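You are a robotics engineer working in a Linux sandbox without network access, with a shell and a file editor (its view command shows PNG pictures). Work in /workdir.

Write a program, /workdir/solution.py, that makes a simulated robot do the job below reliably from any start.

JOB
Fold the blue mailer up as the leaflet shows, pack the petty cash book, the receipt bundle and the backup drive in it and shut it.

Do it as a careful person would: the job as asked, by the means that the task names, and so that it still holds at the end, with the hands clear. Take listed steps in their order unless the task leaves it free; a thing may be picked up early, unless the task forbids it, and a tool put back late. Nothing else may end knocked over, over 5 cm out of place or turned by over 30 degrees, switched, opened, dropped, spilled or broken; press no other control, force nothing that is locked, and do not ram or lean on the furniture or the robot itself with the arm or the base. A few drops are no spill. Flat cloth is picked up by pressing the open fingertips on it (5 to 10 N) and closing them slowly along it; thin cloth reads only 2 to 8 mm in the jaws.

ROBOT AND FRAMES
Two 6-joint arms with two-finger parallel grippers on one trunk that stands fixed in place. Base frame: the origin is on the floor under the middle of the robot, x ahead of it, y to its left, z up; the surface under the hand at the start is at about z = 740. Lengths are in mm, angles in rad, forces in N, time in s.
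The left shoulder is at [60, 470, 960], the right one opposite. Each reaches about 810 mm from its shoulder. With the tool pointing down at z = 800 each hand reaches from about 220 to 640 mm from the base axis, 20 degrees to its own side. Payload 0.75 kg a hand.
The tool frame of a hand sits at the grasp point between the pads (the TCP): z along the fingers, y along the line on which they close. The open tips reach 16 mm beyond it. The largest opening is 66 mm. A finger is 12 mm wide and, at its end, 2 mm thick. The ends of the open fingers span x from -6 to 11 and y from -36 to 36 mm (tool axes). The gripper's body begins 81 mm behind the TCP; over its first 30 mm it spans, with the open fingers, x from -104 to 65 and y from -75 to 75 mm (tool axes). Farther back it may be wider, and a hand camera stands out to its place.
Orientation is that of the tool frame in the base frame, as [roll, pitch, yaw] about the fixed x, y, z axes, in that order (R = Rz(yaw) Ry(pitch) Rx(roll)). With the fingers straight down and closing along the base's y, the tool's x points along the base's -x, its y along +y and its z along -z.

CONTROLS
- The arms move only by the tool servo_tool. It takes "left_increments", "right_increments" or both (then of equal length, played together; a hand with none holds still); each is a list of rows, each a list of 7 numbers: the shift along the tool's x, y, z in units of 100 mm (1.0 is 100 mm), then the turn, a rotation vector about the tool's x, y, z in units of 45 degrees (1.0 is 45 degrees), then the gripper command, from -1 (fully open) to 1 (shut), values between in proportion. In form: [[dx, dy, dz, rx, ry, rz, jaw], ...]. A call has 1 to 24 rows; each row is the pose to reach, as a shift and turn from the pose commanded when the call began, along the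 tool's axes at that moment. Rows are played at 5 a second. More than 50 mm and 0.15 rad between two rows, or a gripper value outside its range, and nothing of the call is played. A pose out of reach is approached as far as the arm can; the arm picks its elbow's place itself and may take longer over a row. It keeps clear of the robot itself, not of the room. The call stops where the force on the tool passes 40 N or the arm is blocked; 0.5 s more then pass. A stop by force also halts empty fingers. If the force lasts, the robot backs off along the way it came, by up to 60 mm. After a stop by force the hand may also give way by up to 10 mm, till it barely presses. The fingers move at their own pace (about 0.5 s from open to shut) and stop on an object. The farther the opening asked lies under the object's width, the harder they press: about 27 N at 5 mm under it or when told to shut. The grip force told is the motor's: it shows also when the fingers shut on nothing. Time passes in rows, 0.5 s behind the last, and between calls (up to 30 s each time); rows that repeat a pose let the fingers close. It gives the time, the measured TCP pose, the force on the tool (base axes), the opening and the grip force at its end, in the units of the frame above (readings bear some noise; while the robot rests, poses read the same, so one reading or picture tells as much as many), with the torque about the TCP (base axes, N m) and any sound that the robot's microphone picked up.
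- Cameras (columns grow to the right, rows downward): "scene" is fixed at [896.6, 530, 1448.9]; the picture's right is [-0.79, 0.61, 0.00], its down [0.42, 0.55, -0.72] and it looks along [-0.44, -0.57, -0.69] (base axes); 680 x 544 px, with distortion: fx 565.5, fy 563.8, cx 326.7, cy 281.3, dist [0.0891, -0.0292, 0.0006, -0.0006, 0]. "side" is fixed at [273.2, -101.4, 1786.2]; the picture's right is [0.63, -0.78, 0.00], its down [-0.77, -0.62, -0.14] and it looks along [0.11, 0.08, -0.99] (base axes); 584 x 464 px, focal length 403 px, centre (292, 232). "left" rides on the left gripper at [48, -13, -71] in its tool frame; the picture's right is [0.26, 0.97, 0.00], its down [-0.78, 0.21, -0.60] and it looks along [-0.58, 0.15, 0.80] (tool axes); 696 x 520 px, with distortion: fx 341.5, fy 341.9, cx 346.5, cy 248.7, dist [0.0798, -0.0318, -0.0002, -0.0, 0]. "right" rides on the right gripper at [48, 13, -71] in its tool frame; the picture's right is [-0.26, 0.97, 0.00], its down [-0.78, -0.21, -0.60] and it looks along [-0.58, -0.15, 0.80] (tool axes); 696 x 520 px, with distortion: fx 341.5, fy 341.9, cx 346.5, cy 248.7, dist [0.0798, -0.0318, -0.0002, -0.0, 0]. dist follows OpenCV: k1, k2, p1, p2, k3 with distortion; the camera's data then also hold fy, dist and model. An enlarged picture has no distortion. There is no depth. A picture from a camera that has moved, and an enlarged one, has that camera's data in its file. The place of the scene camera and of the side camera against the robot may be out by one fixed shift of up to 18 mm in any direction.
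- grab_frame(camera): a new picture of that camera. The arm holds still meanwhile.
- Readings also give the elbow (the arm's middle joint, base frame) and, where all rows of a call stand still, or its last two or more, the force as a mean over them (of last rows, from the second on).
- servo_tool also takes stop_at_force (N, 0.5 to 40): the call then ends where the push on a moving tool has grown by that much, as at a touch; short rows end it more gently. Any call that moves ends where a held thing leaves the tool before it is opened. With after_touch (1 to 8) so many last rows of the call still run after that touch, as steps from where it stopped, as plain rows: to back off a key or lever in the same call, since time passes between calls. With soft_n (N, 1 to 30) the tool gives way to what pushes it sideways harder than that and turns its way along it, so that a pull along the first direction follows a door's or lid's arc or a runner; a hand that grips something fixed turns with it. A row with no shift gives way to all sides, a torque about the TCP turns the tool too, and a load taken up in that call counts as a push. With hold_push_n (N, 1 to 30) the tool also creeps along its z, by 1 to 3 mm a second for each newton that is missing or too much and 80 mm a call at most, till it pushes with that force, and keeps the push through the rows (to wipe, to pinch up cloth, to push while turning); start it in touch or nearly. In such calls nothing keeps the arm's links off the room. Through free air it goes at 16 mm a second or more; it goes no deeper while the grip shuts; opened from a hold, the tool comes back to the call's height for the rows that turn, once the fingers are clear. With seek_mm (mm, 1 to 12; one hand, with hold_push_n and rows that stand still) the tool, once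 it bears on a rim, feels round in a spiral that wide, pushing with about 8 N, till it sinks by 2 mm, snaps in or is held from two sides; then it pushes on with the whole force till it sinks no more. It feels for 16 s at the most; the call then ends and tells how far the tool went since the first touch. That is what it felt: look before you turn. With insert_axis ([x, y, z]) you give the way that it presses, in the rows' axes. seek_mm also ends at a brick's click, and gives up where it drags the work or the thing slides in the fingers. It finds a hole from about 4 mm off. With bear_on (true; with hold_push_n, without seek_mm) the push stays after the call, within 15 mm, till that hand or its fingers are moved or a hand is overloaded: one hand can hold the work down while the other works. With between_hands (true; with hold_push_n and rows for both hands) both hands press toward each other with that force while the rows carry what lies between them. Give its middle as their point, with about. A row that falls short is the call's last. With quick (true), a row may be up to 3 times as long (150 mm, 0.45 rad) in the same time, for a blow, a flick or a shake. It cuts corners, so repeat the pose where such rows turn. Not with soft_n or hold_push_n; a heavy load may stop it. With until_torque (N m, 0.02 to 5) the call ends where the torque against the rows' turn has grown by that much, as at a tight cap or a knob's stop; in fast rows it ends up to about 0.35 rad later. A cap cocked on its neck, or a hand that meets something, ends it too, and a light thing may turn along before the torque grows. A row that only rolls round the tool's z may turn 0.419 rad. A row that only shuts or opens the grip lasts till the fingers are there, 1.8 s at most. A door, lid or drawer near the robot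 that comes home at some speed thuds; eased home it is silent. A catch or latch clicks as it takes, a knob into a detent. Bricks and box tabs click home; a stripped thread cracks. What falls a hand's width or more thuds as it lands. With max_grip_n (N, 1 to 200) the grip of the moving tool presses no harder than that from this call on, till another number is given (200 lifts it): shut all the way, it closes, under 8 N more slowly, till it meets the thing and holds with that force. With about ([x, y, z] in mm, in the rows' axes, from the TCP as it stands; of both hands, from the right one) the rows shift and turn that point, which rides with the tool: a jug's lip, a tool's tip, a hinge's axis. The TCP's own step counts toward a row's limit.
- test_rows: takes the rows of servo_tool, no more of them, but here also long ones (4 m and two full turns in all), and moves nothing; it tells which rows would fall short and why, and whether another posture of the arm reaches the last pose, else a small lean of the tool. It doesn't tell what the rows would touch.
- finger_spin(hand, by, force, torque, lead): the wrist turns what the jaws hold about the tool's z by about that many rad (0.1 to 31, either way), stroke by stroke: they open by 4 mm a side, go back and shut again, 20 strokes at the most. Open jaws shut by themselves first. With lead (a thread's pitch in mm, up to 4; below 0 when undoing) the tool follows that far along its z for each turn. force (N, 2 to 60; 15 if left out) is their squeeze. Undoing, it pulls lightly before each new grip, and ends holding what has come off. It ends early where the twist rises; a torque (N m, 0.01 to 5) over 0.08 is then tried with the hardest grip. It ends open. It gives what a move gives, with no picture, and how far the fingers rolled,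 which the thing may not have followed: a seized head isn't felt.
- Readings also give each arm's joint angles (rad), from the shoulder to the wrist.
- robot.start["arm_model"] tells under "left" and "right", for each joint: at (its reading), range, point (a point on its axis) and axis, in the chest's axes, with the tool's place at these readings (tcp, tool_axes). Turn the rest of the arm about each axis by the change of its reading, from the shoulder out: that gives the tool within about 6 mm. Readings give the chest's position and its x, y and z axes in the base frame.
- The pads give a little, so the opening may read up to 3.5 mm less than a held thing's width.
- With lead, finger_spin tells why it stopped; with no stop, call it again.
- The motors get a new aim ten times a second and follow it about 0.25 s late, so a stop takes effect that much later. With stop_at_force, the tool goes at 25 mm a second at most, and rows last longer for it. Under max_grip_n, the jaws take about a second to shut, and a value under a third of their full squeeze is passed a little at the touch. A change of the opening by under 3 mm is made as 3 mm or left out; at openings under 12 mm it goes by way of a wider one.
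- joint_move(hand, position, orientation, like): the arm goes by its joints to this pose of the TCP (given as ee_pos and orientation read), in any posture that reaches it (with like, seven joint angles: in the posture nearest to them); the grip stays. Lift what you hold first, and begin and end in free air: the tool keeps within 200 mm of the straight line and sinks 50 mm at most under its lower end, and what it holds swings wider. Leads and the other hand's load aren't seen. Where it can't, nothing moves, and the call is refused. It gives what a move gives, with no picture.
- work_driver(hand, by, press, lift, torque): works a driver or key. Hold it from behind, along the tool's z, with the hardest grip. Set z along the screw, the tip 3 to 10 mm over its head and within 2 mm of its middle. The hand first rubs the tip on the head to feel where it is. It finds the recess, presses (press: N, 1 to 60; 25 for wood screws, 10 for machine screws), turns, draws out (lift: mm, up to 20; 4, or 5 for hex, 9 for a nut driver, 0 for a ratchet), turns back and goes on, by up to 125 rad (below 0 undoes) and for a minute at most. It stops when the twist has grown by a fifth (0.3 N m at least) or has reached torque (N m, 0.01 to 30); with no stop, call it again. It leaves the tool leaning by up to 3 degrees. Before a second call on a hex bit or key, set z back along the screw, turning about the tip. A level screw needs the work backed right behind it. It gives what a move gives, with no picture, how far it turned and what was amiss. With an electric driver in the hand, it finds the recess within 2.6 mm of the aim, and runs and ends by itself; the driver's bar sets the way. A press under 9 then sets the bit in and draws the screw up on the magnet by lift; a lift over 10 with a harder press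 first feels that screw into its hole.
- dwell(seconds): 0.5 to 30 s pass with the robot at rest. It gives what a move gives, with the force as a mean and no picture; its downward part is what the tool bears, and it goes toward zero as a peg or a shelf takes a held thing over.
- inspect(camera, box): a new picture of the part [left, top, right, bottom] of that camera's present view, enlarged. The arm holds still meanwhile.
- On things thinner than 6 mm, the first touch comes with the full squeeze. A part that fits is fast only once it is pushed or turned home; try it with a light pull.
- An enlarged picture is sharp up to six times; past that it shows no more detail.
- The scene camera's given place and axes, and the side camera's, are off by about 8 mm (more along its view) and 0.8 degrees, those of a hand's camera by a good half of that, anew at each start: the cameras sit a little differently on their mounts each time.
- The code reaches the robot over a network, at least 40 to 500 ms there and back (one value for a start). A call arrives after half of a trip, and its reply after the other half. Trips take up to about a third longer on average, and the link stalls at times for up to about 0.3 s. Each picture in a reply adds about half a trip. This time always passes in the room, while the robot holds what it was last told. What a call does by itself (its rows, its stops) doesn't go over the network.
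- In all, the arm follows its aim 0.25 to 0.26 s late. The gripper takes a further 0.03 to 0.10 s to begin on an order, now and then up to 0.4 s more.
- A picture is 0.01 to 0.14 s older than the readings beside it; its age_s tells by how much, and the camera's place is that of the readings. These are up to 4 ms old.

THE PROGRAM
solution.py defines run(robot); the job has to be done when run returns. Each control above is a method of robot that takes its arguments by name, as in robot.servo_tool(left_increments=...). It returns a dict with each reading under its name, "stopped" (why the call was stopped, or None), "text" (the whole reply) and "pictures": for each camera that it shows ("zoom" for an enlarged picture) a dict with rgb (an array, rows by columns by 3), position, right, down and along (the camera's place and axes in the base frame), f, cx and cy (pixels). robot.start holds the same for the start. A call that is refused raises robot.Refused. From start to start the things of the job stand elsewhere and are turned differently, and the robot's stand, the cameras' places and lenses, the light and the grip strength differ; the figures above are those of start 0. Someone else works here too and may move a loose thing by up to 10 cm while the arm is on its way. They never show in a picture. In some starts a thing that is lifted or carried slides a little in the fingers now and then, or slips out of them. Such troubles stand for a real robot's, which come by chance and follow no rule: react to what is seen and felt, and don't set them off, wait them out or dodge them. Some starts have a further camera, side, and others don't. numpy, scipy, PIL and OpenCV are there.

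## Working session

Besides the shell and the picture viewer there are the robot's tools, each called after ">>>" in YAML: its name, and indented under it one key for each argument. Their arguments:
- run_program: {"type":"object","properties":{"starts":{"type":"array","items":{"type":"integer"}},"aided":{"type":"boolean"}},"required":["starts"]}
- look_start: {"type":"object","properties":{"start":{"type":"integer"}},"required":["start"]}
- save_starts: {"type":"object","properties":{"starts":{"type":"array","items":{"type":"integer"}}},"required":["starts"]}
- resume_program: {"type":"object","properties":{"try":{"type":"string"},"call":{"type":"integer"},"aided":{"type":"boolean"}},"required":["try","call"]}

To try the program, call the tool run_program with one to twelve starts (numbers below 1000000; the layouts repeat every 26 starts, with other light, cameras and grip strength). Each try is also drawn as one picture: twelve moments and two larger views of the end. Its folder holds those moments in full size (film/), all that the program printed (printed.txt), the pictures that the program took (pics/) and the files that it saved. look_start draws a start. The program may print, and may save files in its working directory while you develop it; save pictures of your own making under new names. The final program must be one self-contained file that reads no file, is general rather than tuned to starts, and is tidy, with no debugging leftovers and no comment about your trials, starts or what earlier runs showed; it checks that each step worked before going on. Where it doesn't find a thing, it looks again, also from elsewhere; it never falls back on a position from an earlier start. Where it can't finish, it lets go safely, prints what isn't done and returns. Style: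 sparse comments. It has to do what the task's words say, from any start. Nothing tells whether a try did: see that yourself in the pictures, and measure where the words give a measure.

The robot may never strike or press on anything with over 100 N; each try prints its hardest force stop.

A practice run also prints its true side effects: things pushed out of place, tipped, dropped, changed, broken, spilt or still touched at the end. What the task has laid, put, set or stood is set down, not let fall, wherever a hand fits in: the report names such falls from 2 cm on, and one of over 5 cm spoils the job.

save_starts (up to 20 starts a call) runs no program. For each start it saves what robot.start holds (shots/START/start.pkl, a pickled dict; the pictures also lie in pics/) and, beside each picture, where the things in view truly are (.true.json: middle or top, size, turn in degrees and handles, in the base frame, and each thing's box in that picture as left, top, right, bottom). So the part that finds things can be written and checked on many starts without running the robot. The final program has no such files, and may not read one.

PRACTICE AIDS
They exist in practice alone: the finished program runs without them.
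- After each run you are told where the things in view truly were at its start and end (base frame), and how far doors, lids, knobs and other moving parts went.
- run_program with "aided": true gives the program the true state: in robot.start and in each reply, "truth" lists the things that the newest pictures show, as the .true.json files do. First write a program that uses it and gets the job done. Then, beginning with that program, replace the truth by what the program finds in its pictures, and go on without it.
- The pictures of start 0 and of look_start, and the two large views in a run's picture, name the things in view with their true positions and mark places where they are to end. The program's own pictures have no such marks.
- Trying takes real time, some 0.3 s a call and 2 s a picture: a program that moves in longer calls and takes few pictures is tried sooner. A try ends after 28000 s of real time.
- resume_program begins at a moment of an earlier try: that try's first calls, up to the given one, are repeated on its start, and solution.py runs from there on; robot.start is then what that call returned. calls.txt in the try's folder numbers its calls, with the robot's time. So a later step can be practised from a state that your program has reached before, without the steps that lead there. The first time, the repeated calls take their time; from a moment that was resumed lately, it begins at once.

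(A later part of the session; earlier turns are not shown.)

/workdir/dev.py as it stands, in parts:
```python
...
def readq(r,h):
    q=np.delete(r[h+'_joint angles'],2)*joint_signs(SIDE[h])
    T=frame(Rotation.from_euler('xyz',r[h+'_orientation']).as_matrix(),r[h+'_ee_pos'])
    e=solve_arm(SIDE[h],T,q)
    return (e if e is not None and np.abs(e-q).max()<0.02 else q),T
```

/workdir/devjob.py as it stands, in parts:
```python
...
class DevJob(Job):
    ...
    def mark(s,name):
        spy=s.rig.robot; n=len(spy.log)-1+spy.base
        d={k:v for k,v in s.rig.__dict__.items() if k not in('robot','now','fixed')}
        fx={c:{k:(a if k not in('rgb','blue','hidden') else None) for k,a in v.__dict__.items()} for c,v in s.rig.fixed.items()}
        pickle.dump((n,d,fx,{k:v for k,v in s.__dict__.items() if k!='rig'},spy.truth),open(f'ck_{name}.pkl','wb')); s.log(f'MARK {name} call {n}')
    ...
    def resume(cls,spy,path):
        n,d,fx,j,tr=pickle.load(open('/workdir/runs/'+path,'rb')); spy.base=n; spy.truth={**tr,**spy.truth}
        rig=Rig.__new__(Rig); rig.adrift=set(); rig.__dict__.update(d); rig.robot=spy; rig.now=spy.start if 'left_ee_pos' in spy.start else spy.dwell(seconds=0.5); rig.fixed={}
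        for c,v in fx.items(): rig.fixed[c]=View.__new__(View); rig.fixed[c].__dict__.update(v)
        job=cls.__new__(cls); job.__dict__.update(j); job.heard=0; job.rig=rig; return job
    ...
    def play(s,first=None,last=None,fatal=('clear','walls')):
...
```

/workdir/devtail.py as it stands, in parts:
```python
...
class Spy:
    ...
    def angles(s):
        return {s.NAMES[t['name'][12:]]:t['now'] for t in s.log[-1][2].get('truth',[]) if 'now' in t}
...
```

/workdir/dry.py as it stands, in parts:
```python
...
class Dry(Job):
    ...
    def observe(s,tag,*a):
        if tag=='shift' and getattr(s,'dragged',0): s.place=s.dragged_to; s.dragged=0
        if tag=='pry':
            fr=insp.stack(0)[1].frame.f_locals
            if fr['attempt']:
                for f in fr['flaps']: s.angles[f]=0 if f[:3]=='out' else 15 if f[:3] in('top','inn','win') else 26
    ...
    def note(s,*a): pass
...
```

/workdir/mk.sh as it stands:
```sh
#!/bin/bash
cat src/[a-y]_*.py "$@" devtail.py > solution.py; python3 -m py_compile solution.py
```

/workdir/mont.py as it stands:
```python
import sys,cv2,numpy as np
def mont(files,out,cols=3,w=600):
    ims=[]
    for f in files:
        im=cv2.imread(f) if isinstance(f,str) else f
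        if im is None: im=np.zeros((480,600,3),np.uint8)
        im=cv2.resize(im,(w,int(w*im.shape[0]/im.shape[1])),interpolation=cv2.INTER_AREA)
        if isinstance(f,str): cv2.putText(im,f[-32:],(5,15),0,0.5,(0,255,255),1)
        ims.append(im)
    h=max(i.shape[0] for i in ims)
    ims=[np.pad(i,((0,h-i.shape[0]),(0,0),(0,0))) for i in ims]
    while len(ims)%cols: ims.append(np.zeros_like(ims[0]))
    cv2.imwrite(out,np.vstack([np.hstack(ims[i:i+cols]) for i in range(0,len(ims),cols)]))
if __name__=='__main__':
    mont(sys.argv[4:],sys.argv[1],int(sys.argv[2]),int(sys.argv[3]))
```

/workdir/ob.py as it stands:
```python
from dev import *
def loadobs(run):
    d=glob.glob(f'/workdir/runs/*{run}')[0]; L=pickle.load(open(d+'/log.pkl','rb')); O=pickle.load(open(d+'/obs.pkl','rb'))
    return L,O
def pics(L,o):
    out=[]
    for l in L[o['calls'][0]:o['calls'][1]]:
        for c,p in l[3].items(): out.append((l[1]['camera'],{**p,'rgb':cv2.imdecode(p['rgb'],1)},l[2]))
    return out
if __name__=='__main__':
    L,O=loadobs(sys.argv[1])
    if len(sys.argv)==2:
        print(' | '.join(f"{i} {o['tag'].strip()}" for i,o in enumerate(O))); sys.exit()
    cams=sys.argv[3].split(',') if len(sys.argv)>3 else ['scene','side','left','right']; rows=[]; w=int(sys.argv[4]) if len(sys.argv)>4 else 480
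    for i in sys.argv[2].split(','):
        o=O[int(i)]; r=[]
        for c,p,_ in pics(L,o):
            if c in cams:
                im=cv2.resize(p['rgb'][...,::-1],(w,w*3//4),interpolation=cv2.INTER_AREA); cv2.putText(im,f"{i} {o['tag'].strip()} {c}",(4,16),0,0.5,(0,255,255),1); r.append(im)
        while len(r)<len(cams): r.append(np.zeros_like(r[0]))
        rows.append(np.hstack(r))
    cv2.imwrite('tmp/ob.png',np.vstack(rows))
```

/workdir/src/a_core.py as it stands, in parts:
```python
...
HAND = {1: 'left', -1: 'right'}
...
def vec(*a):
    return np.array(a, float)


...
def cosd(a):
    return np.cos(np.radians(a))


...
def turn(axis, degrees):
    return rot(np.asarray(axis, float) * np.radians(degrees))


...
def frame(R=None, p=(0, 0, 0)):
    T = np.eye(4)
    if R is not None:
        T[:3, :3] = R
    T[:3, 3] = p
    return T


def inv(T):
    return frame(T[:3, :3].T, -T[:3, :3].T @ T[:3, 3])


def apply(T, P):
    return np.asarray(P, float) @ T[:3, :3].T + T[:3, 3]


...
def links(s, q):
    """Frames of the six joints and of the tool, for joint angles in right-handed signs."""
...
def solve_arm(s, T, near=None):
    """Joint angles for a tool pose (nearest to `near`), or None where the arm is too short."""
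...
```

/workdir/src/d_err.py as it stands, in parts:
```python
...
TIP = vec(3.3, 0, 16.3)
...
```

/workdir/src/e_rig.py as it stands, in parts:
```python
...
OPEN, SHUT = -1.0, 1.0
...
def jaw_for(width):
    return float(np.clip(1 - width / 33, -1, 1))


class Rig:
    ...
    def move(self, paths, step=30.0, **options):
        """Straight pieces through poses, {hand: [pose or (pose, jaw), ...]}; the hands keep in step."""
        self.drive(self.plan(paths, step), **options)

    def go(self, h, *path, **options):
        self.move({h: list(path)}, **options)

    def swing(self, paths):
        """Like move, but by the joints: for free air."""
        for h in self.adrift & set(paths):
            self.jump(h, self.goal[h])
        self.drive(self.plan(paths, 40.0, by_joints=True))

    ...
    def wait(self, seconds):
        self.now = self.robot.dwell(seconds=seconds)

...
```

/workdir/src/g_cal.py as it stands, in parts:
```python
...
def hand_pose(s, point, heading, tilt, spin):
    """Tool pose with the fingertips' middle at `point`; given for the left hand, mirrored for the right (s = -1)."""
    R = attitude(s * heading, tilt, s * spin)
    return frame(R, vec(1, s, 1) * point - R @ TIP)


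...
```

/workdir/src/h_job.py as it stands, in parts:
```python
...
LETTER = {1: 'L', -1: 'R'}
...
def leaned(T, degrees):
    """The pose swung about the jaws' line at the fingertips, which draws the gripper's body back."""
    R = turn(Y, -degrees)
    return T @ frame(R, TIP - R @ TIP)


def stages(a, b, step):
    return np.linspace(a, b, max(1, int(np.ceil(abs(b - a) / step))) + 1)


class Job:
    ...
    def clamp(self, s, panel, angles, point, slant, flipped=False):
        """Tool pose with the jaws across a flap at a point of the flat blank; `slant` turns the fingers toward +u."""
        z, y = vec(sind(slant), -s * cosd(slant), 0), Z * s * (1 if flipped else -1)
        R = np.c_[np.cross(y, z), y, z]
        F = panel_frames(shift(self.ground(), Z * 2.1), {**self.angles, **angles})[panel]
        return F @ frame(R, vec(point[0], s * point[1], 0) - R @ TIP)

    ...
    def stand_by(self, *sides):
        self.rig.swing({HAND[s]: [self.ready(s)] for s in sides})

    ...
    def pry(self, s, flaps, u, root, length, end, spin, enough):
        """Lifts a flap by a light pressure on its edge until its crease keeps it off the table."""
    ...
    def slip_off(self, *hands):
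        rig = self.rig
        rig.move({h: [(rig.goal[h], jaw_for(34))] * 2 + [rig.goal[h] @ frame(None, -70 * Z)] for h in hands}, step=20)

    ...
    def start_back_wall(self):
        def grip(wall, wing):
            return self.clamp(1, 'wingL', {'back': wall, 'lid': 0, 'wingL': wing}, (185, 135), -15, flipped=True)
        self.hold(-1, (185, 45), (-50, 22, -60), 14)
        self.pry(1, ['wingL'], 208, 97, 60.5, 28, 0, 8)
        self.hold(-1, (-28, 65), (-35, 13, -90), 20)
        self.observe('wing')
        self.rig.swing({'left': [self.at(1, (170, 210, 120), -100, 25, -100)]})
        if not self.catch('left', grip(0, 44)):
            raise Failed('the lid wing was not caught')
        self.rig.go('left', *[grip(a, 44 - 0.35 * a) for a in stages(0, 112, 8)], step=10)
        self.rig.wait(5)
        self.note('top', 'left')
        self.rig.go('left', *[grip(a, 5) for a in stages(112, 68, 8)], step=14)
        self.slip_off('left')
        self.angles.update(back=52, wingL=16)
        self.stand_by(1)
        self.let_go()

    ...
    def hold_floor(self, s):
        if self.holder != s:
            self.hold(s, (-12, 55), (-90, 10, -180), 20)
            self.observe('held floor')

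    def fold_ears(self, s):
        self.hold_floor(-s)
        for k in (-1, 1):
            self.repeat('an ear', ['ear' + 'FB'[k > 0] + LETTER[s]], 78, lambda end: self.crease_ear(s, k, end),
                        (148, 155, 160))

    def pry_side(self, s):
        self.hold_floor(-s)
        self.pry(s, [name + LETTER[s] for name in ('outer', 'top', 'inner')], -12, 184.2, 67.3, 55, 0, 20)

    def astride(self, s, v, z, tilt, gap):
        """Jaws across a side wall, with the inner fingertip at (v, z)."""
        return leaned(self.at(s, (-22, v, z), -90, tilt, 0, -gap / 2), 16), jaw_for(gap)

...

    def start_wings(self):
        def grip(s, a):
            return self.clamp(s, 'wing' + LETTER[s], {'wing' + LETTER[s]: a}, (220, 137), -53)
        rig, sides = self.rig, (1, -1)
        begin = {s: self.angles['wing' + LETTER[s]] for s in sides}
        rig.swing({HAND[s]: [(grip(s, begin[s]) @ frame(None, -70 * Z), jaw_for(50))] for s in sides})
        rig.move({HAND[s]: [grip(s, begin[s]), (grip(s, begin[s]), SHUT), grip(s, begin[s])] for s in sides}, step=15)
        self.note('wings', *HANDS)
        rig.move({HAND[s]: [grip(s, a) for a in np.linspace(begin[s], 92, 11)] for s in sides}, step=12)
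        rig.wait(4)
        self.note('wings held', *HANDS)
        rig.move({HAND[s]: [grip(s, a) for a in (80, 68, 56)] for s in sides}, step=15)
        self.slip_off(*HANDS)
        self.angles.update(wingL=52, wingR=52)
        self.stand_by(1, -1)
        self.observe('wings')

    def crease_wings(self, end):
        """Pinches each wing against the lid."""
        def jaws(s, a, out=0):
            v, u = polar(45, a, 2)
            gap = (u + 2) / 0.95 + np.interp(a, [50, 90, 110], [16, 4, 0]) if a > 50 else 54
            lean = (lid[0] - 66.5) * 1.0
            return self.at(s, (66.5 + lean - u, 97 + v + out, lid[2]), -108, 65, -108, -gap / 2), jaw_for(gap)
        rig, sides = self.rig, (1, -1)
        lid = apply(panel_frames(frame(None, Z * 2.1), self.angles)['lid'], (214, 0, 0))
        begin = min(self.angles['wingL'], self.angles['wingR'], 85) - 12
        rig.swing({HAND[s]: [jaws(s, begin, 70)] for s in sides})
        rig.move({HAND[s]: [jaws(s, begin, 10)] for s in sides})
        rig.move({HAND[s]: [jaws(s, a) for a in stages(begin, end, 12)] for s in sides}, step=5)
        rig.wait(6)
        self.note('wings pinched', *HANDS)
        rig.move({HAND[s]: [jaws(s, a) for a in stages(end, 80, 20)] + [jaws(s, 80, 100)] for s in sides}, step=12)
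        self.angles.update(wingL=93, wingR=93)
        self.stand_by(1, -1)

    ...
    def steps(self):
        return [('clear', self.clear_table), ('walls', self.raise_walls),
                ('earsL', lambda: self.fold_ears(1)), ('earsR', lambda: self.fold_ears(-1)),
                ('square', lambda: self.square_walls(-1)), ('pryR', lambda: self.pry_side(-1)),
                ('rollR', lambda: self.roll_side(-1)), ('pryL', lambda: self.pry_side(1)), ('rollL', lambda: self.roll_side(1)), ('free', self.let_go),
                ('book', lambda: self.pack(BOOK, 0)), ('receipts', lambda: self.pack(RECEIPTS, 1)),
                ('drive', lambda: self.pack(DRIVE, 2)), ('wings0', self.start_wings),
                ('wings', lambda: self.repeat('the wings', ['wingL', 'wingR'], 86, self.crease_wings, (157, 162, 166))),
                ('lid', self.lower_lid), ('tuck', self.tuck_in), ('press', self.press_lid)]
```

>>> resume_program:
  try: "043_start2"
  call: 524
  aided: true

```text
start 2: the program ran to its end; ended at 653 s after 15 calls; force stops 1, the hardest at 40 N; side effects: records is still touched; records left side is still touched; records left inner is still touched; records left dust is still touched; picture: runs/044_start2/film.png
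truly, at the start (base frame, mm): blue mailer middle [264.0, 54.0, 741.0], turned -69.0 degrees; petty cash book middle [600.0, -235.0, 748.0], turned 26.0 degrees; blue mailer inside top [268.0, 55.0, 743.0], turned -69.0 degrees; receipt bundle middle [402.0, -329.0, 748.0], turned -112.0 degrees; backup drive middle [633.0, 212.0, 748.0], turned -52.0 degrees; blue mailer back wall middle [358.0, 91.0, 741.0], turned to -0.0 degrees (shut 90.0, open 0.0); blue mailer left back ear middle [308.0, 216.0, 741.0], turned to 0.0 degrees (shut 90.0, open 0.0); blue mailer lid middle [451.0, 126.0, 741.0], turned to 0.0 degrees (shut 90.0, open 0.0); blue mailer left outer wall middle [212.0, 187.0, 741.0], turned to 0.0 degrees (shut 90.0, open 0.0); blue mailer left lid wing middle [407.0, 242.0, 741.0], turned to 0.0 degrees (shut 90.0, open 0.0); blue mailer right back ear middle [406.0, -36.0, 741.0], turned to 0.0 degrees (shut 90.0, open 0.0); blue mailer left wall top middle [198.0, 223.0, 741.0], turned to 0.0 degrees (shut 90.0, open 0.0); blue mailer right lid wing middle [496.0, 12.0, 741.0], turned to 0.0 degrees (shut 90.0, open 0.0); blue mailer front wall middle [170.0, 17.0, 741.0], turned to 0.0 degrees (shut 90.0, open 0.0); blue mailer right outer wall middle [316.0, -79.0, 741.0], turned to 0.0 degrees (shut 90.0, open 0.0); blue mailer right inner wall middle [343.0, -149.0, 741.0], turned to 0.0 degrees (shut 90.0, open 0.0)
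truly, at the end (base frame, mm): blue mailer middle [400.0, 6.0, 741.0], turned -87.0 degrees; petty cash book middle [430.0, -455.0, 748.0], turned 13.0 degrees; blue mailer inside top [404.0, 7.0, 743.0], turned -87.0 degrees; receipt bundle middle [288.0, -482.0, 748.0], turned -135.0 degrees; backup drive middle [422.0, 468.0, 748.0], turned -29.0 degrees; blue mailer left wall top middle [395.0, 111.0, 810.0], turned to 96.0 degrees (shut 90.0, open 0.0); blue mailer left inner wall middle [397.0, 84.0, 785.0], turned to 40.6 degrees (shut 90.0, open 0.0); blue mailer left outer wall middle [395.0, 115.0, 776.0], turned to 90.0 degrees (shut 90.0, open 0.0); blue mailer left front ear middle [358.0, 109.0, 775.0], turned to 89.6 degrees (shut 90.0, open 0.0); blue mailer right inner wall middle [405.0, -95.0, 776.0], turned to 84.7 degrees (shut 90.0, open 0.0); blue mailer right outer wall middle [406.0, -102.0, 776.0], turned to 89.6 degrees (shut 90.0, open 0.0); blue mailer left back ear middle [434.0, 113.0, 777.0], turned to 89.6 degrees (shut 90.0, open 0.0); blue mailer right wall top middle [406.0, -99.0, 810.0], turned to 94.7 degrees (shut 90.0, open 0.0); blue mailer right back ear middle [445.0, -97.0, 777.0], turned to 89.6 degrees (shut 90.0, open 0.0); blue mailer front wall middle [333.0, 3.0, 776.0], turned to 89.0 degrees (shut 90.0, open 0.0); blue mailer back wall middle [470.0, 10.0, 776.0], turned to 85.6 degrees (shut 90.0, open 0.0)
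truly, parts that move: blue mailer back wall turns from 90 (shut) to 0 (open) degrees: -0 at the start, -0 to 87.9 on the way, 85.6 at the end; blue mailer left back ear turns from 90 (shut) to 0 (open) degrees: 0 at the start, 0 to 90 on the way, 89.6 at the end; blue mailer lid turns from 90 (shut) to 0 (open) degrees: 0 at the start, 0 to 1 on the way, 1 at the end; blue mailer left outer wall turns from 90 (shut) to 0 (open) degrees: 0 at the start, 0 to 90.3 on the way, 90 at the end; blue mailer left lid wing turns from 90 (shut) to 0 (open) degrees: 0 at the start, 0 to 18.2 on the way, 18.2 at the end; blue mailer right back ear turns from 90 (shut) to 0 (open) degrees: 0 at the start, 0 to 90 on the way, 89.6 at the end; blue mailer left wall top turns from 90 (shut) to 0 (open) degrees: 0 at the start, 0 to 96 on the way, 96 at the end; blue mailer right lid wing turns from 90 (shut) to 0 (open) degrees: 0 at the start, 0 to 1.5 on the way, 1.4 at the end
FAIL rollL t=652 Blocked stopped in row 2 (left hand): the force on the tool passed its limit at 40 N (the readings are from after the stop); the commanded pose is now the measured one roll_side:1077 go:582 move:579 drive:564 send:516
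```

```bash
cd /workdir && cat runs/044*/trace.txt | cut -c1-230
```

```text
== rollL
651   roll [399 7 3.0] earBL=90 earFL=90 outerL=90 topL=94 innerL=35 |l p[-13  86  46] m[ 10 -16  38] F[-10   7  34] w43
FAIL rollL t=652 Blocked stopped in row 2 (left hand): the force on the tool passed its limit at 40 N (the readings are from after the stop); the commanded pose is now the measured one roll_side:1077 go:582 move:579 drive:564 send
652   failed [400 6 3.0] innerL=41 |l p[-12  90  46] m[0 0 0] F[0 1 5] w34 |r p[-13 -58   3] m[0 0 0] F[2 0 3] w0
```

```bash
cd /workdir; python3 - <<'E'
from ob import *
L,O=loadobs('044_start2'); o=O[0]
P={c:p for c,p,_ in pics(L,o)}
g=lambda a:(255*(a/255.)**0.6).astype(np.uint8)
im=[cv2.resize(g(P[c]['rgb']),(900,690),interpolation=cv2.INTER_CUBIC) for c in('scene','side','left','right')]
cv2.imwrite('tmp/ob.png',np.vstack([np.hstack(im[:2]),np.hstack(im[2:])])[...,::-1])
G=frame(turn(Z,o['place'][2]+o['gauge'][2]),(*(o['place']+o['gauge'])[:2],740))
for l in L:
    r=l[2]
    if 'left_ee_pos' not in r: continue
    q,T=readq(r,'left'); T=inv(G)@links(1,q+np.radians(o['error']['left'][:6]))[-1]; w=r['left_gripper_width']
    print(r['time'],[apply(T,TIP+Y*j*w/2).round(1) for j in(-1,1)],T[:3,2].round(2),r['left_force'],r['left_moment'],r['right_force'],r['right_ee_pos'],r['left_finger_force'])
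E
```

```text
631.4 [array([-15.2, 192.2,  80.9]), array([-15.9, 257.9,  75. ])] [ 0.   -0.09 -1.  ] [5.2, -4.6, -1.5] [0.1, 0.11, -0.04] [1.0, 0.9, 21.7] [387.9, -55.4, 758.2] 0.0
634.6 [array([-24.7, 265.6,  73.1]), array([-24.7, 265.6,  73.1])] [ 0.28 -0.71 -0.64] [4.7, -1.0, -3.0] [-0.15, -0.03, -0.06] [1.9, 0.2, 21.9] [387.9, -55.4, 758.2] 24.0
636.3 [array([-24.2, 263.2,   8. ]), array([-24.2, 263.2,   8. ])] [ 0.28 -0.71 -0.65] [-3.2, 1.2, 4.5] [0.17, 0.13, -0.01] [0.7, 0.3, 22.2] [387.9, -55.4, 758.2] 23.8
637.1 [array([-24.4, 263. ,   9.7]), array([-24.4, 263. ,   9.7])] [ 0.28 -0.71 -0.64] [4.3, -0.4, -4.8] [0.13, 0.07, 0.01] [1.7, 0.7, 22.0] [387.9, -55.4, 758.2] 24.6
642.5 [array([-22.4, 172.8,  85.2]), array([-22.4, 172.8,  85.2])] [ 0.28 -0.71 -0.65] [-1.0, 2.7, -4.2] [-0.11, -0.04, -0.02] [1.5, 0.4, 22.1] [387.9, -55.4, 758.2] 23.8
648.4 [array([-22.2,  62.2,  51.5]), array([-22.9, 122. ,  48.1])] [ 0.28 -0.05 -0.96] [-3.5, 5.5, 4.1] [-0.26, -0.4, 0.05] [1.7, 0.6, 22.7] [388.2, -55.9, 758.2] 0.1
651.0 [array([-14.2,  65.1,  46.7]), array([-14.4, 108.2,  45.5])] [ 0.33 -0.02 -0.94] [-10.5, 7.0, 33.9] [0.14, -2.39, 0.45] [2.5, 2.0, 20.3] [388.7, -56.2, 757.8] 3.6
652.4 [array([-13.1,  73.6,  45.8]), array([-13. , 107.2,  45.7])] [ 0.33 -0.   -0.94] [-0.3, 1.0, 4.6] [0.21, -0.5, 0.04] [1.6, -0.4, 2.6] [389.0, -56.4, 758.2] 4.7
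```

View /workdir/tmp/ob.png

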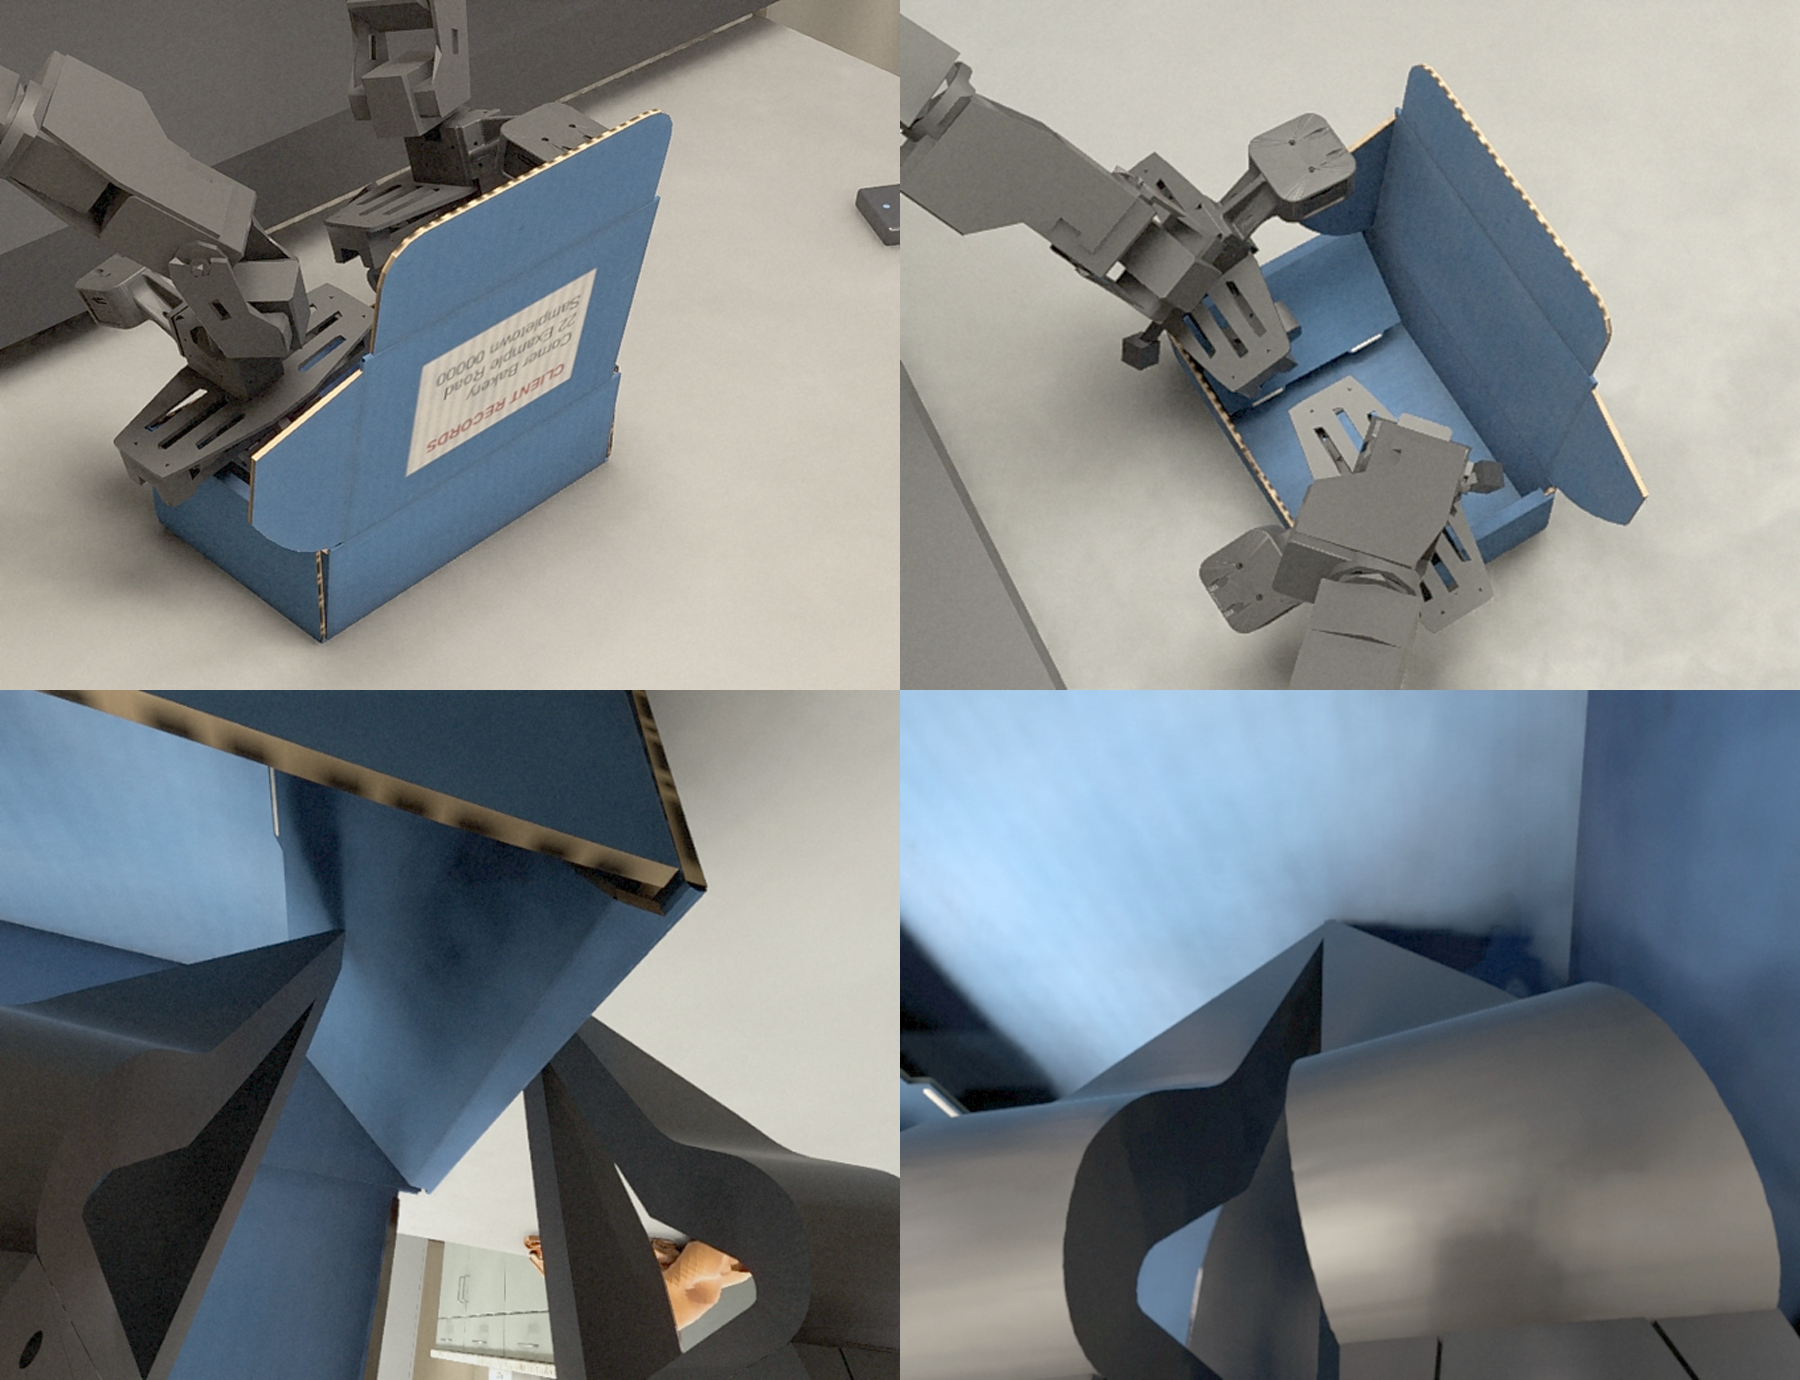

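```bash
cd /workdir; cp src/h_job.py tmp/h_job_044.py; for lean in 0 -10 10; do sed -e "s/return leaned(self.at(s, (-22, v, z), -90, tilt, 0, -gap \/ 2), 16), jaw_for(gap)/return leaned(self.at(s, (-12, v, z), -90, tilt, -180, gap \/ 2), $lean), jaw_for(gap)/" -e "s/-12, 184.2, 67.3, 55, 0, 20)/-12, 184.2, 67.3, 55, -180, 20)/" tmp/h_job_044.py > src/h_job.py; echo lean $lean; python3 dry.py 2 pryR rollR pryL rollL 2>&1 | cut -c1-200 | tail -22; done
```

```text
lean 0
  File "/workdir/src/h_job.py", line 537, in <lambda>
    ('rollR', lambda: self.roll_side(-1)), ('pryL', lambda: self.pry_side(1)), ('rollL', lambda: self.roll_side(1)), ('free', self.let_go),
                      ~~~~~~~~~~~~~~^^^^
  File "/workdir/src/h_job.py", line 363, in roll_side
    rig.go(h, *jaws((v, max(z - 18, 5), 48, 0), (222, 37, 48, 0), (197, 63, 48, 0), (169, 86, 48, 0),
    ~~~~~~^^^^^^^^^^^^^^^^^^^^^^^^^^^^^^^^^^^^^^^^^^^^^^^^^^^^^^^^^^^^^^^^^^^^^^^^^^^^^^^^^^^^^^^^^^^
                    (140, 100, 44, 20), (112, 103, 38, 52), (88, 99, 34, 64), (68, 86, 24, 64), (58, 68, 12, 64),
                    ^^^^^^^^^^^^^^^^^^^^^^^^^^^^^^^^^^^^^^^^^^^^^^^^^^^^^^^^^^^^^^^^^^^^^^^^^^^^^^^^^^^^^^^^^^^^^
                    (60, 52, 4, 62), (68, 36, 0, 55), (77, 22, -2, 47), (80, 7, -2, 44)), step=6)
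                    ^^^^^^^^^^^^^^^^^^^^^^^^^^^^^^^^^^^^^^^^^^^^^^^^^^^^^^^^^^^^^^^^^^^^^^^^^^^^^
  File "/workdir/src/e_rig.py", line 160, in go
    self.move({h: list(path)}, **options)
    ~~~~~~~~~^^^^^^^^^^^^^^^^^^^^^^^^^^^^
  File "/workdir/src/e_rig.py", line 157, in move
    self.drive(self.plan(paths, step), **options)
               ~~~~~~~~~^^^^^^^^^^^^^
  File "/workdir/src/e_rig.py", line 110, in plan
    ends[h] = (T, jaw, self.solve(h, T, None if by_joints else state[h][2]))
                       ~~~~~~~~~~^^^^^^^^^^^^^^^^^^^^^^^^^^^^^^^^^^^^^^^^^^
  File "/workdir/src/e_rig.py", line 128, in solve
    raise Failed(f'the {h} arm cannot reach {np.round(T[:3, 3])}')
dev.Failed: the right arm cannot reach [ 387. -124.  835.]
lean -10
  File "/workdir/src/h_job.py", line 537, in <lambda>
    ('rollR', lambda: self.roll_side(-1)), ('pryL', lambda: self.pry_side(1)), ('rollL', lambda: self.roll_side(1)), ('free', self.let_go),
                      ~~~~~~~~~~~~~~^^^^
  File "/workdir/src/h_job.py", line 363, in roll_side
    rig.go(h, *jaws((v, max(z - 18, 5), 48, 0), (222, 37, 48, 0), (197, 63, 48, 0), (169, 86, 48, 0),
    ~~~~~~^^^^^^^^^^^^^^^^^^^^^^^^^^^^^^^^^^^^^^^^^^^^^^^^^^^^^^^^^^^^^^^^^^^^^^^^^^^^^^^^^^^^^^^^^^^
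                    (140, 100, 44, 20), (112, 103, 38, 52), (88, 99, 34, 64), (68, 86, 24, 64), (58, 68, 12, 64),
                    ^^^^^^^^^^^^^^^^^^^^^^^^^^^^^^^^^^^^^^^^^^^^^^^^^^^^^^^^^^^^^^^^^^^^^^^^^^^^^^^^^^^^^^^^^^^^^
                    (60, 52, 4, 62), (68, 36, 0, 55), (77, 22, -2, 47), (80, 7, -2, 44)), step=6)
                    ^^^^^^^^^^^^^^^^^^^^^^^^^^^^^^^^^^^^^^^^^^^^^^^^^^^^^^^^^^^^^^^^^^^^^^^^^^^^^
  File "/workdir/src/e_rig.py", line 160, in go
    self.move({h: list(path)}, **options)
    ~~~~~~~~~^^^^^^^^^^^^^^^^^^^^^^^^^^^^
  File "/workdir/src/e_rig.py", line 157, in move
    self.drive(self.plan(paths, step), **options)
               ~~~~~~~~~^^^^^^^^^^^^^
  File "/workdir/src/e_rig.py", line 110, in plan
    ends[h] = (T, jaw, self.solve(h, T, None if by_joints else state[h][2]))
                       ~~~~~~~~~~^^^^^^^^^^^^^^^^^^^^^^^^^^^^^^^^^^^^^^^^^^
  File "/workdir/src/e_rig.py", line 128, in solve
    raise Failed(f'the {h} arm cannot reach {np.round(T[:3, 3])}')
dev.Failed: the right arm cannot reach [ 384. -104.  827.]
lean 10
  File "/workdir/src/h_job.py", line 537, in <lambda>
    ('rollR', lambda: self.roll_side(-1)), ('pryL', lambda: self.pry_side(1)), ('rollL', lambda: self.roll_side(1)), ('free', self.let_go),
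                      ~~~~~~~~~~~~~~^^^^
  File "/workdir/src/h_job.py", line 363, in roll_side
    rig.go(h, *jaws((v, max(z - 18, 5), 48, 0), (222, 37, 48, 0), (197, 63, 48, 0), (169, 86, 48, 0),
    ~~~~~~^^^^^^^^^^^^^^^^^^^^^^^^^^^^^^^^^^^^^^^^^^^^^^^^^^^^^^^^^^^^^^^^^^^^^^^^^^^^^^^^^^^^^^^^^^^
                    (140, 100, 44, 20), (112, 103, 38, 52), (88, 99, 34, 64), (68, 86, 24, 64), (58, 68, 12, 64),
                    ^^^^^^^^^^^^^^^^^^^^^^^^^^^^^^^^^^^^^^^^^^^^^^^^^^^^^^^^^^^^^^^^^^^^^^^^^^^^^^^^^^^^^^^^^^^^^
                    (60, 52, 4, 62), (68, 36, 0, 55), (77, 22, -2, 47), (80, 7, -2, 44)), step=6)
                    ^^^^^^^^^^^^^^^^^^^^^^^^^^^^^^^^^^^^^^^^^^^^^^^^^^^^^^^^^^^^^^^^^^^^^^^^^^^^^
  File "/workdir/src/e_rig.py", line 160, in go
    self.move({h: list(path)}, **options)
    ~~~~~~~~~^^^^^^^^^^^^^^^^^^^^^^^^^^^^
  File "/workdir/src/e_rig.py", line 157, in move
    self.drive(self.plan(paths, step), **options)
               ~~~~~~~~~^^^^^^^^^^^^^
  File "/workdir/src/e_rig.py", line 110, in plan
    ends[h] = (T, jaw, self.solve(h, T, None if by_joints else state[h][2]))
                       ~~~~~~~~~~^^^^^^^^^^^^^^^^^^^^^^^^^^^^^^^^^^^^^^^^^^
  File "/workdir/src/e_rig.py", line 128, in solve
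    raise Failed(f'the {h} arm cannot reach {np.round(T[:3, 3])}')
dev.Failed: the right arm cannot reach [ 390. -124.  835.]
```

```bash
cd /workdir && cat > tmp/k1.py <<'E'
import sys; sys.path.insert(0,'/workdir')
from dev import *
way=[(262,8,48,0),(222,37,48,0),(169,86,48,0),(140,100,44,20),(112,103,38,52),(88,99,34,64),(68,86,24,64),(58,68,12,64),(60,52,4,62),(80,7,-2,44),(105,15,4,0),(105,8,-5,0)]
for place in((402,0,0),(396,8,4),(408,-8,-4)):
  G=frame(turn(Z,place[2]),(*place[:2],740))
  for spin,lean in((0,16),(-180,0),(-180,-15),(-180,15),(-165,0),(-150,0)):
    out=[]
    for v,z,t,g in way:
        T=leaned(G@hand_pose(1,vec(-12,v,z),-90,t,spin)@frame(None,(0,g/2*np.sign(cosd(spin)),0)),lean)
        q=np.degrees(solve_arm(1,T)); out.append('%4.0f%3.0f%5.0f'%tuple(q[3:]))
    print(spin,lean,'|'.join(out))
E
python3 tmp/k1.py
```

```text
0 16 -111 44   88|-113 40   81|-108 32   64|-101 25   53| -84 18   35| -64 14   13| -12 19  -39|   9 33  -60|  16 42  -64|  21 43  -68|  18 35  -66|  22 47  -68
-180 0  -79 49 -119| -80 47 -127| -76 45 -142| -69 41 -153| -58 38 -166| -50 36 -177| -29 40  159| -11 49  141|  -3 56  134|   2 57  130|  -4 50  135|   4 60  128
-180 -15 -111 44  -92|-112 40 -100|-108 32 -116|-100 25 -128| -83 18 -146| -64 15 -167| -14 19  142|   8 33  121|  15 42  116|  20 43  112|  16 36  115|  21 47  112
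-180 15  -59 61 -136| -60 61 -143| -61 61 -154| -57 59 -163| -50 58 -173| -45 57  180| -33 60  164| -20 68  149| -14 74  142|  -9 74  139| -14 68  144|  -7 77  137
-165 0  -79 49 -134| -80 47 -142| -76 45 -157| -69 41 -168| -59 37  179| -50 36  168| -29 39  144| -11 48  125|  -3 56  118|   2 56  115|  -4 50  120|   4 60  113
-150 0  -79 49 -149| -80 47 -157| -76 45 -172| -70 41  177| -59 37  163| -51 35  152| -29 38  128| -11 48  109|  -3 55  102|   2 56   99|  -4 50  105|   4 60   98
0 16 -122 46   96|-124 40   88|-120 30   72|-113 22   61| -96 14   43| -69 10   14|  -4 17  -52|  13 32  -68|  18 41  -71|  22 43  -74|  20 35  -73|  23 47  -74
-180 0  -87 47 -112| -88 45 -121| -83 41 -138| -75 37 -150| -63 33 -165| -53 32 -178| -29 36  155| -11 46  136|  -3 54  129|   1 55  126|  -3 48  130|   3 58  124
-180 -15 -121 46  -84|-124 41  -93|-119 31 -109|-112 22 -120| -95 14 -139| -69 11 -167|  -7 17  130|  11 32  113|  16 42  110|  21 43  106|  18 35  108|  21 47  106
-180 15  -64 57 -131| -66 57 -139| -65 57 -151| -60 55 -161| -53 53 -172| -48 52  180| -34 56  162| -21 63  146| -15 70  139| -11 70  136| -15 64  141|  -8 73  134
-165 0  -87 47 -127| -88 44 -136| -83 41 -153| -76 37 -165| -64 33  180| -53 31  167| -29 35  140| -10 46  120|  -3 53  113|   1 54  110|  -3 48  115|   3 58  109
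-150 0  -87 47 -142| -88 44 -151| -83 41 -168| -76 37  179| -64 32  164| -53 31  151| -29 35  123| -10 45  104|  -3 53   97|   1 54   94|  -3 48  100|   3 58   94
0 16 -101 44   80|-103 40   73| -98 34   58| -90 28   46| -75 22   30| -60 19   13| -18 22  -29|   6 34  -52|  14 42  -58|  20 43  -62|  15 36  -59|  21 47  -63
-180 0  -72 51 -125| -72 50 -132| -70 48 -145| -64 45 -155| -55 42 -167| -47 41 -177| -28 44  163| -11 52  145|  -3 59  138|   2 59  135|  -4 53  140|   4 62  133
-180 -15 -100 44 -100|-102 40 -107| -97 35 -123| -89 28 -134| -75 22 -150| -60 20 -167| -19 22  152|   5 34  129|  13 42  123|  18 43  118|  14 36  122|  20 47  118
-180 15  -54 65 -140| -56 65 -146| -57 66 -156| -53 64 -164| -47 63 -173| -43 62  180| -31 65  165| -19 72  151| -13 78  145|  -8 78  142| -13 72  147|  -6 81  140
-165 0  -72 51 -140| -72 50 -147| -70 48 -160| -64 45 -170| -55 42  178| -48 40  168| -29 43  147| -11 51  130|  -3 58  122|   2 59  119|  -4 53  125|   4 62  118
-150 0  -71 51 -155| -72 50 -162| -70 48 -176| -64 45  175| -55 41  163| -48 40  153| -29 42  131| -11 51  114|  -3 58  107|   2 58  103|  -4 53  110|   4 63  103
```

```bash
cd /workdir && cp tmp/h_job_044.py src/h_job.py; python3 - <<'E'
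p='src/h_job.py'; s=open(p).read()
a=s.index("    def start_wings(self):"); b=s.index("    def crease_wings(")
s=s[:a]+'''    def turn_wings(self, sides, end, rest):
        """Clamps lid wings, holds them at `end` until the creases have set, and lets go at `rest`."""
        def grip(s, a):
            return self.clamp(s, 'wing' + LETTER[s], {'wing' + LETTER[s]: a}, (220, 137), -53)
        rig, hands = self.rig, [HAND[s] for s in sides]
        begin = {s: self.angles['wing' + LETTER[s]] for s in sides}
        rig.swing({HAND[s]: [(grip(s, begin[s]) @ frame(None, -70 * Z), jaw_for(50))] for s in sides})
        rig.move({HAND[s]: [grip(s, begin[s]), (grip(s, begin[s]), SHUT), grip(s, begin[s])] for s in sides}, step=15)
        self.note('wings', *hands)
        count = len(stages(begin[sides[0]], end, 9))
        rig.move({HAND[s]: [grip(s, a) for a in np.linspace(begin[s], end, count)] for s in sides}, step=12)
        rig.wait(4)
        self.note('wings held', *hands)
        rig.move({HAND[s]: [grip(s, a) for a in stages(end, rest, 12)] for s in sides}, step=15)
        self.slip_off(*hands)
        self.angles.update({'wing' + LETTER[s]: rest for s in sides})
        self.stand_by(*sides)
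        self.observe('wings')

'''+s[b:]
s=s.replace("('wings0', self.start_wings)","('wings0', lambda: self.turn_wings((1, -1), 92, 54))")
s=s.replace('''        self.hold_floor(-s)
        self.pry(s, [name''','''        self.hold_floor(-s)
        if self.angles['wing' + LETTER[s]] > 6:
            self.turn_wings((s,), -18, -2)
        self.pry(s, [name''')
s=s.replace('''        self.rig.go('left', *[grip(a, 44 - 0.35 * a) for a in stages(0, 112, 8)], step=10)
''','''        self.rig.go('left', *[grip(a, 44 - 0.35 * a) for a in stages(0, 112, 8)], grip(112, -7), grip(112, -19), step=10)
''')
s=s.replace("[grip(a, 5) for a in stages(112, 68, 8)]","[grip(a, -4) for a in stages(112, 68, 8)]")
s=s.replace("self.angles.update(back=52, wingL=16)","self.angles.update(back=52, wingL=0)")
open(p,'w').write(s)
E
python3 dry.py 2 walls 2>&1 | cut -c1-200 | tail -32; sed -i 's/back=52, wingL=0)/back=52, wingL=18)/' src/h_job.py; python3 dry.py 2 pryL rollL 2>&1 | cut -c1-200 | tail -22;  sed -i 's/back=52, wingL=18)/back=52, wingL=0)/' src/h_job.py
```

```text
== walls 44 18
120 catch:171 start_back_wall:194 {'l.j5': 4}
121 catch:172 start_back_wall:194 {'l.j5': 7}
123 catch:174 start_back_wall:194 {'l.j5': 8}
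124 catch:175 start_back_wall:194 {'l.j5': 8}
125 catch:176 start_back_wall:194 {'l.j5': 8}
165 drag:89 shift_blank:131 {'l.rail-wingL': 1}
165 lift_off:83 drag:90 {'l.rail-wingL': 1}
167 lift_off:84 drag:90 {'l.rail-wingL': 4}
205 catch:171 start_front_wall:209 {'l.cam-BEAM': 1}
206 catch:172 start_front_wall:209 {'l.cam-BEAM': 1, 'l.wrist-BEAM': -7}
208 catch:174 start_front_wall:209 {'l.wrist-BEAM': -2}
248 crease_front_wall:247 repeat:304 {'HH cam-cam': 17}
257 crease_front_wall:251 repeat:304 {'HH cam-cam': 17}
289 push_back_wall:262 <lambda>:299 {'l.rail-wingL': -10, 'l.neck-wingL': 6}
291 push_back_wall:262 <lambda>:299 {'l.rail-earBL': 7, 'l.cam-TABLE': 4, 'l.cam-topL': 1}
302 push_back_wall:267 <lambda>:299 {'l.cam-TABLE': 12, 'l.cam-topL': 7, 'l.rail-wingL': -9}
time 305.5499999999999 124
== pryL 496 194
== rollL 553 221
569 roll_side:365 <lambda>:541 {'l.sing': 13}
573 roll_side:369 <lambda>:541 {'HH rail-rail': 14}
577 seat_side:378 roll_side:372 {'HH rail-rail': 17}
time 590.0500000000004 237
```

```bash
cd /workdir && python3 - <<'E'
p='src/h_job.py'; s=open(p).read()
s=s.replace(", grip(112, -7), grip(112, -19), step=10)",", step=10)")
s=s.replace("[grip(a, -4) for a in stages(112, 68, 8)]","[grip(a, 5) for a in stages(112, 68, 8)]")
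s=s.replace("self.angles.update(back=52, wingL=0)","self.angles.update(back=52, wingL=16)")
open(p,'w').write(s)
E
cat > e19.py <<'E'
def experiment(robot):
    job=DevJob.resume(robot,'043_start2/ck_pryL.pkl'); job.angles['wingL']=18; job.turn_wings((1,),-18,-2); job.mark('flatwing'); job.play(first='rollL',last='wings',fatal=True)
E
./mk.sh devjob.py e19.py
```

```text
(no output)
```

>>> resume_program:
  try: "043_start2"
  call: 524
  aided: true

```text
start 2: the program ran to its end; ended at 821 s after 195 calls; force stops 0; side effects: none; picture: runs/045_start2/film.png
truly, at the start (base frame, mm): blue mailer middle [264.0, 54.0, 741.0], turned -69.0 degrees; petty cash book middle [600.0, -235.0, 748.0], turned 26.0 degrees; blue mailer inside top [268.0, 55.0, 743.0], turned -69.0 degrees; receipt bundle middle [402.0, -329.0, 748.0], turned -112.0 degrees; backup drive middle [633.0, 212.0, 748.0], turned -52.0 degrees; blue mailer back wall middle [358.0, 91.0, 741.0], turned to -0.0 degrees (shut 90.0, open 0.0); blue mailer left back ear middle [308.0, 216.0, 741.0], turned to 0.0 degrees (shut 90.0, open 0.0); blue mailer lid middle [451.0, 126.0, 741.0], turned to 0.0 degrees (shut 90.0, open 0.0); blue mailer left outer wall middle [212.0, 187.0, 741.0], turned to 0.0 degrees (shut 90.0, open 0.0); blue mailer left lid wing middle [407.0, 242.0, 741.0], turned to 0.0 degrees (shut 90.0, open 0.0); blue mailer right back ear middle [406.0, -36.0, 741.0], turned to 0.0 degrees (shut 90.0, open 0.0); blue mailer left wall top middle [198.0, 223.0, 741.0], turned to 0.0 degrees (shut 90.0, open 0.0); blue mailer right lid wing middle [496.0, 12.0, 741.0], turned to 0.0 degrees (shut 90.0, open 0.0); blue mailer front wall middle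 [170.0, 17.0, 741.0], turned to 0.0 degrees (shut 90.0, open 0.0); blue mailer right outer wall middle [316.0, -79.0, 741.0], turned to 0.0 degrees (shut 90.0, open 0.0); blue mailer right inner wall middle [343.0, -149.0, 741.0], turned to 0.0 degrees (shut 90.0, open 0.0)
truly, at the end (base frame, mm): blue mailer middle [397.0, 5.0, 741.0], turned -87.0 degrees; petty cash book middle [389.0, -6.0, 751.0], turned 2.0 degrees; blue mailer inside top [401.0, 6.0, 743.0], turned -87.0 degrees; receipt bundle middle [389.0, -6.0, 766.0], turned -177.0 degrees; backup drive middle [385.0, 14.0, 781.0], turned 3.0 degrees; blue mailer right wall top middle [402.0, -100.0, 810.0], turned to 94.6 degrees (shut 90.0, open 0.0); blue mailer left wall top middle [392.0, 111.0, 810.0], turned to 92.1 degrees (shut 90.0, open 0.0); blue mailer right lid wing middle [445.0, -88.0, 877.0], turned to 92.7 degrees (shut 90.0, open 0.0); blue mailer left lid wing middle [436.0, 103.0, 877.0], turned to 92.7 degrees (shut 90.0, open 0.0); blue mailer left front ear middle [355.0, 109.0, 775.0], turned to 89.6 degrees (shut 90.0, open 0.0); blue mailer right outer wall middle [402.0, -103.0, 776.0], turned to 89.6 degrees (shut 90.0, open 0.0); blue mailer left outer wall middle [392.0, 114.0, 776.0], turned to 89.6 degrees (shut 90.0, open 0.0); blue mailer right inner wall middle [401.0, -96.0, 776.0], turned to 84.8 degrees (shut 90.0, open 0.0); blue mailer left inner wall middle [392.0, 107.0, 776.0], turned to 87.3 degrees (shut 90.0, open 0.0); blue mailer lid middle [466.0, 9.0, 875.0], turned to -1.4 degrees (shut 90.0, open 0.0); blue mailer front wall middle [330.0, 2.0, 776.0], turned to 89.4 degrees (shut 90.0, open 0.0)
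truly, parts that move: blue mailer back wall turns from 90 (shut) to 0 (open) degrees: -0 at the start, -0 to 89.6 on the way, 89.4 at the end; blue mailer left back ear turns from 90 (shut) to 0 (open) degrees: 0 at the start, 0 to 90 on the way, 89.6 at the end; blue mailer lid turns from 90 (shut) to 0 (open) degrees: 0 at the start, -2.1 to 1 on the way, -1.4 at the end; blue mailer left outer wall turns from 90 (shut) to 0 (open) degrees: 0 at the start, 0 to 90.3 on the way, 89.6 at the end; blue mailer left lid wing turns from 90 (shut) to 0 (open) degrees: 0 at the start, -17.6 to 157.2 on the way, 92.7 at the end; blue mailer right back ear turns from 90 (shut) to 0 (open) degrees: 0 at the start, 0 to 89.6 on the way, 89.6 at the end; blue mailer left wall top turns from 90 (shut) to 0 (open) degrees: 0 at the start, 0 to 98.3 on the way, 92.1 at the end; blue mailer right lid wing turns from 90 (shut) to 0 (open) degrees: 0 at the start, 0 to 156.8 on the way, 92.7 at the end
END 820.1 {'front': 89, 'back': 89, 'lid': -1, 'tuck': 0, 'earBL': 90, 'earFL': 90, 'wingL': 93, 'outerL': 90, 'topL': 92, 'innerL': 87, 'earBR': 90, 'earFR': 90, 'wingR': 93, 'outerR': 90, 'topR': 95, 'innerR': 85}
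```

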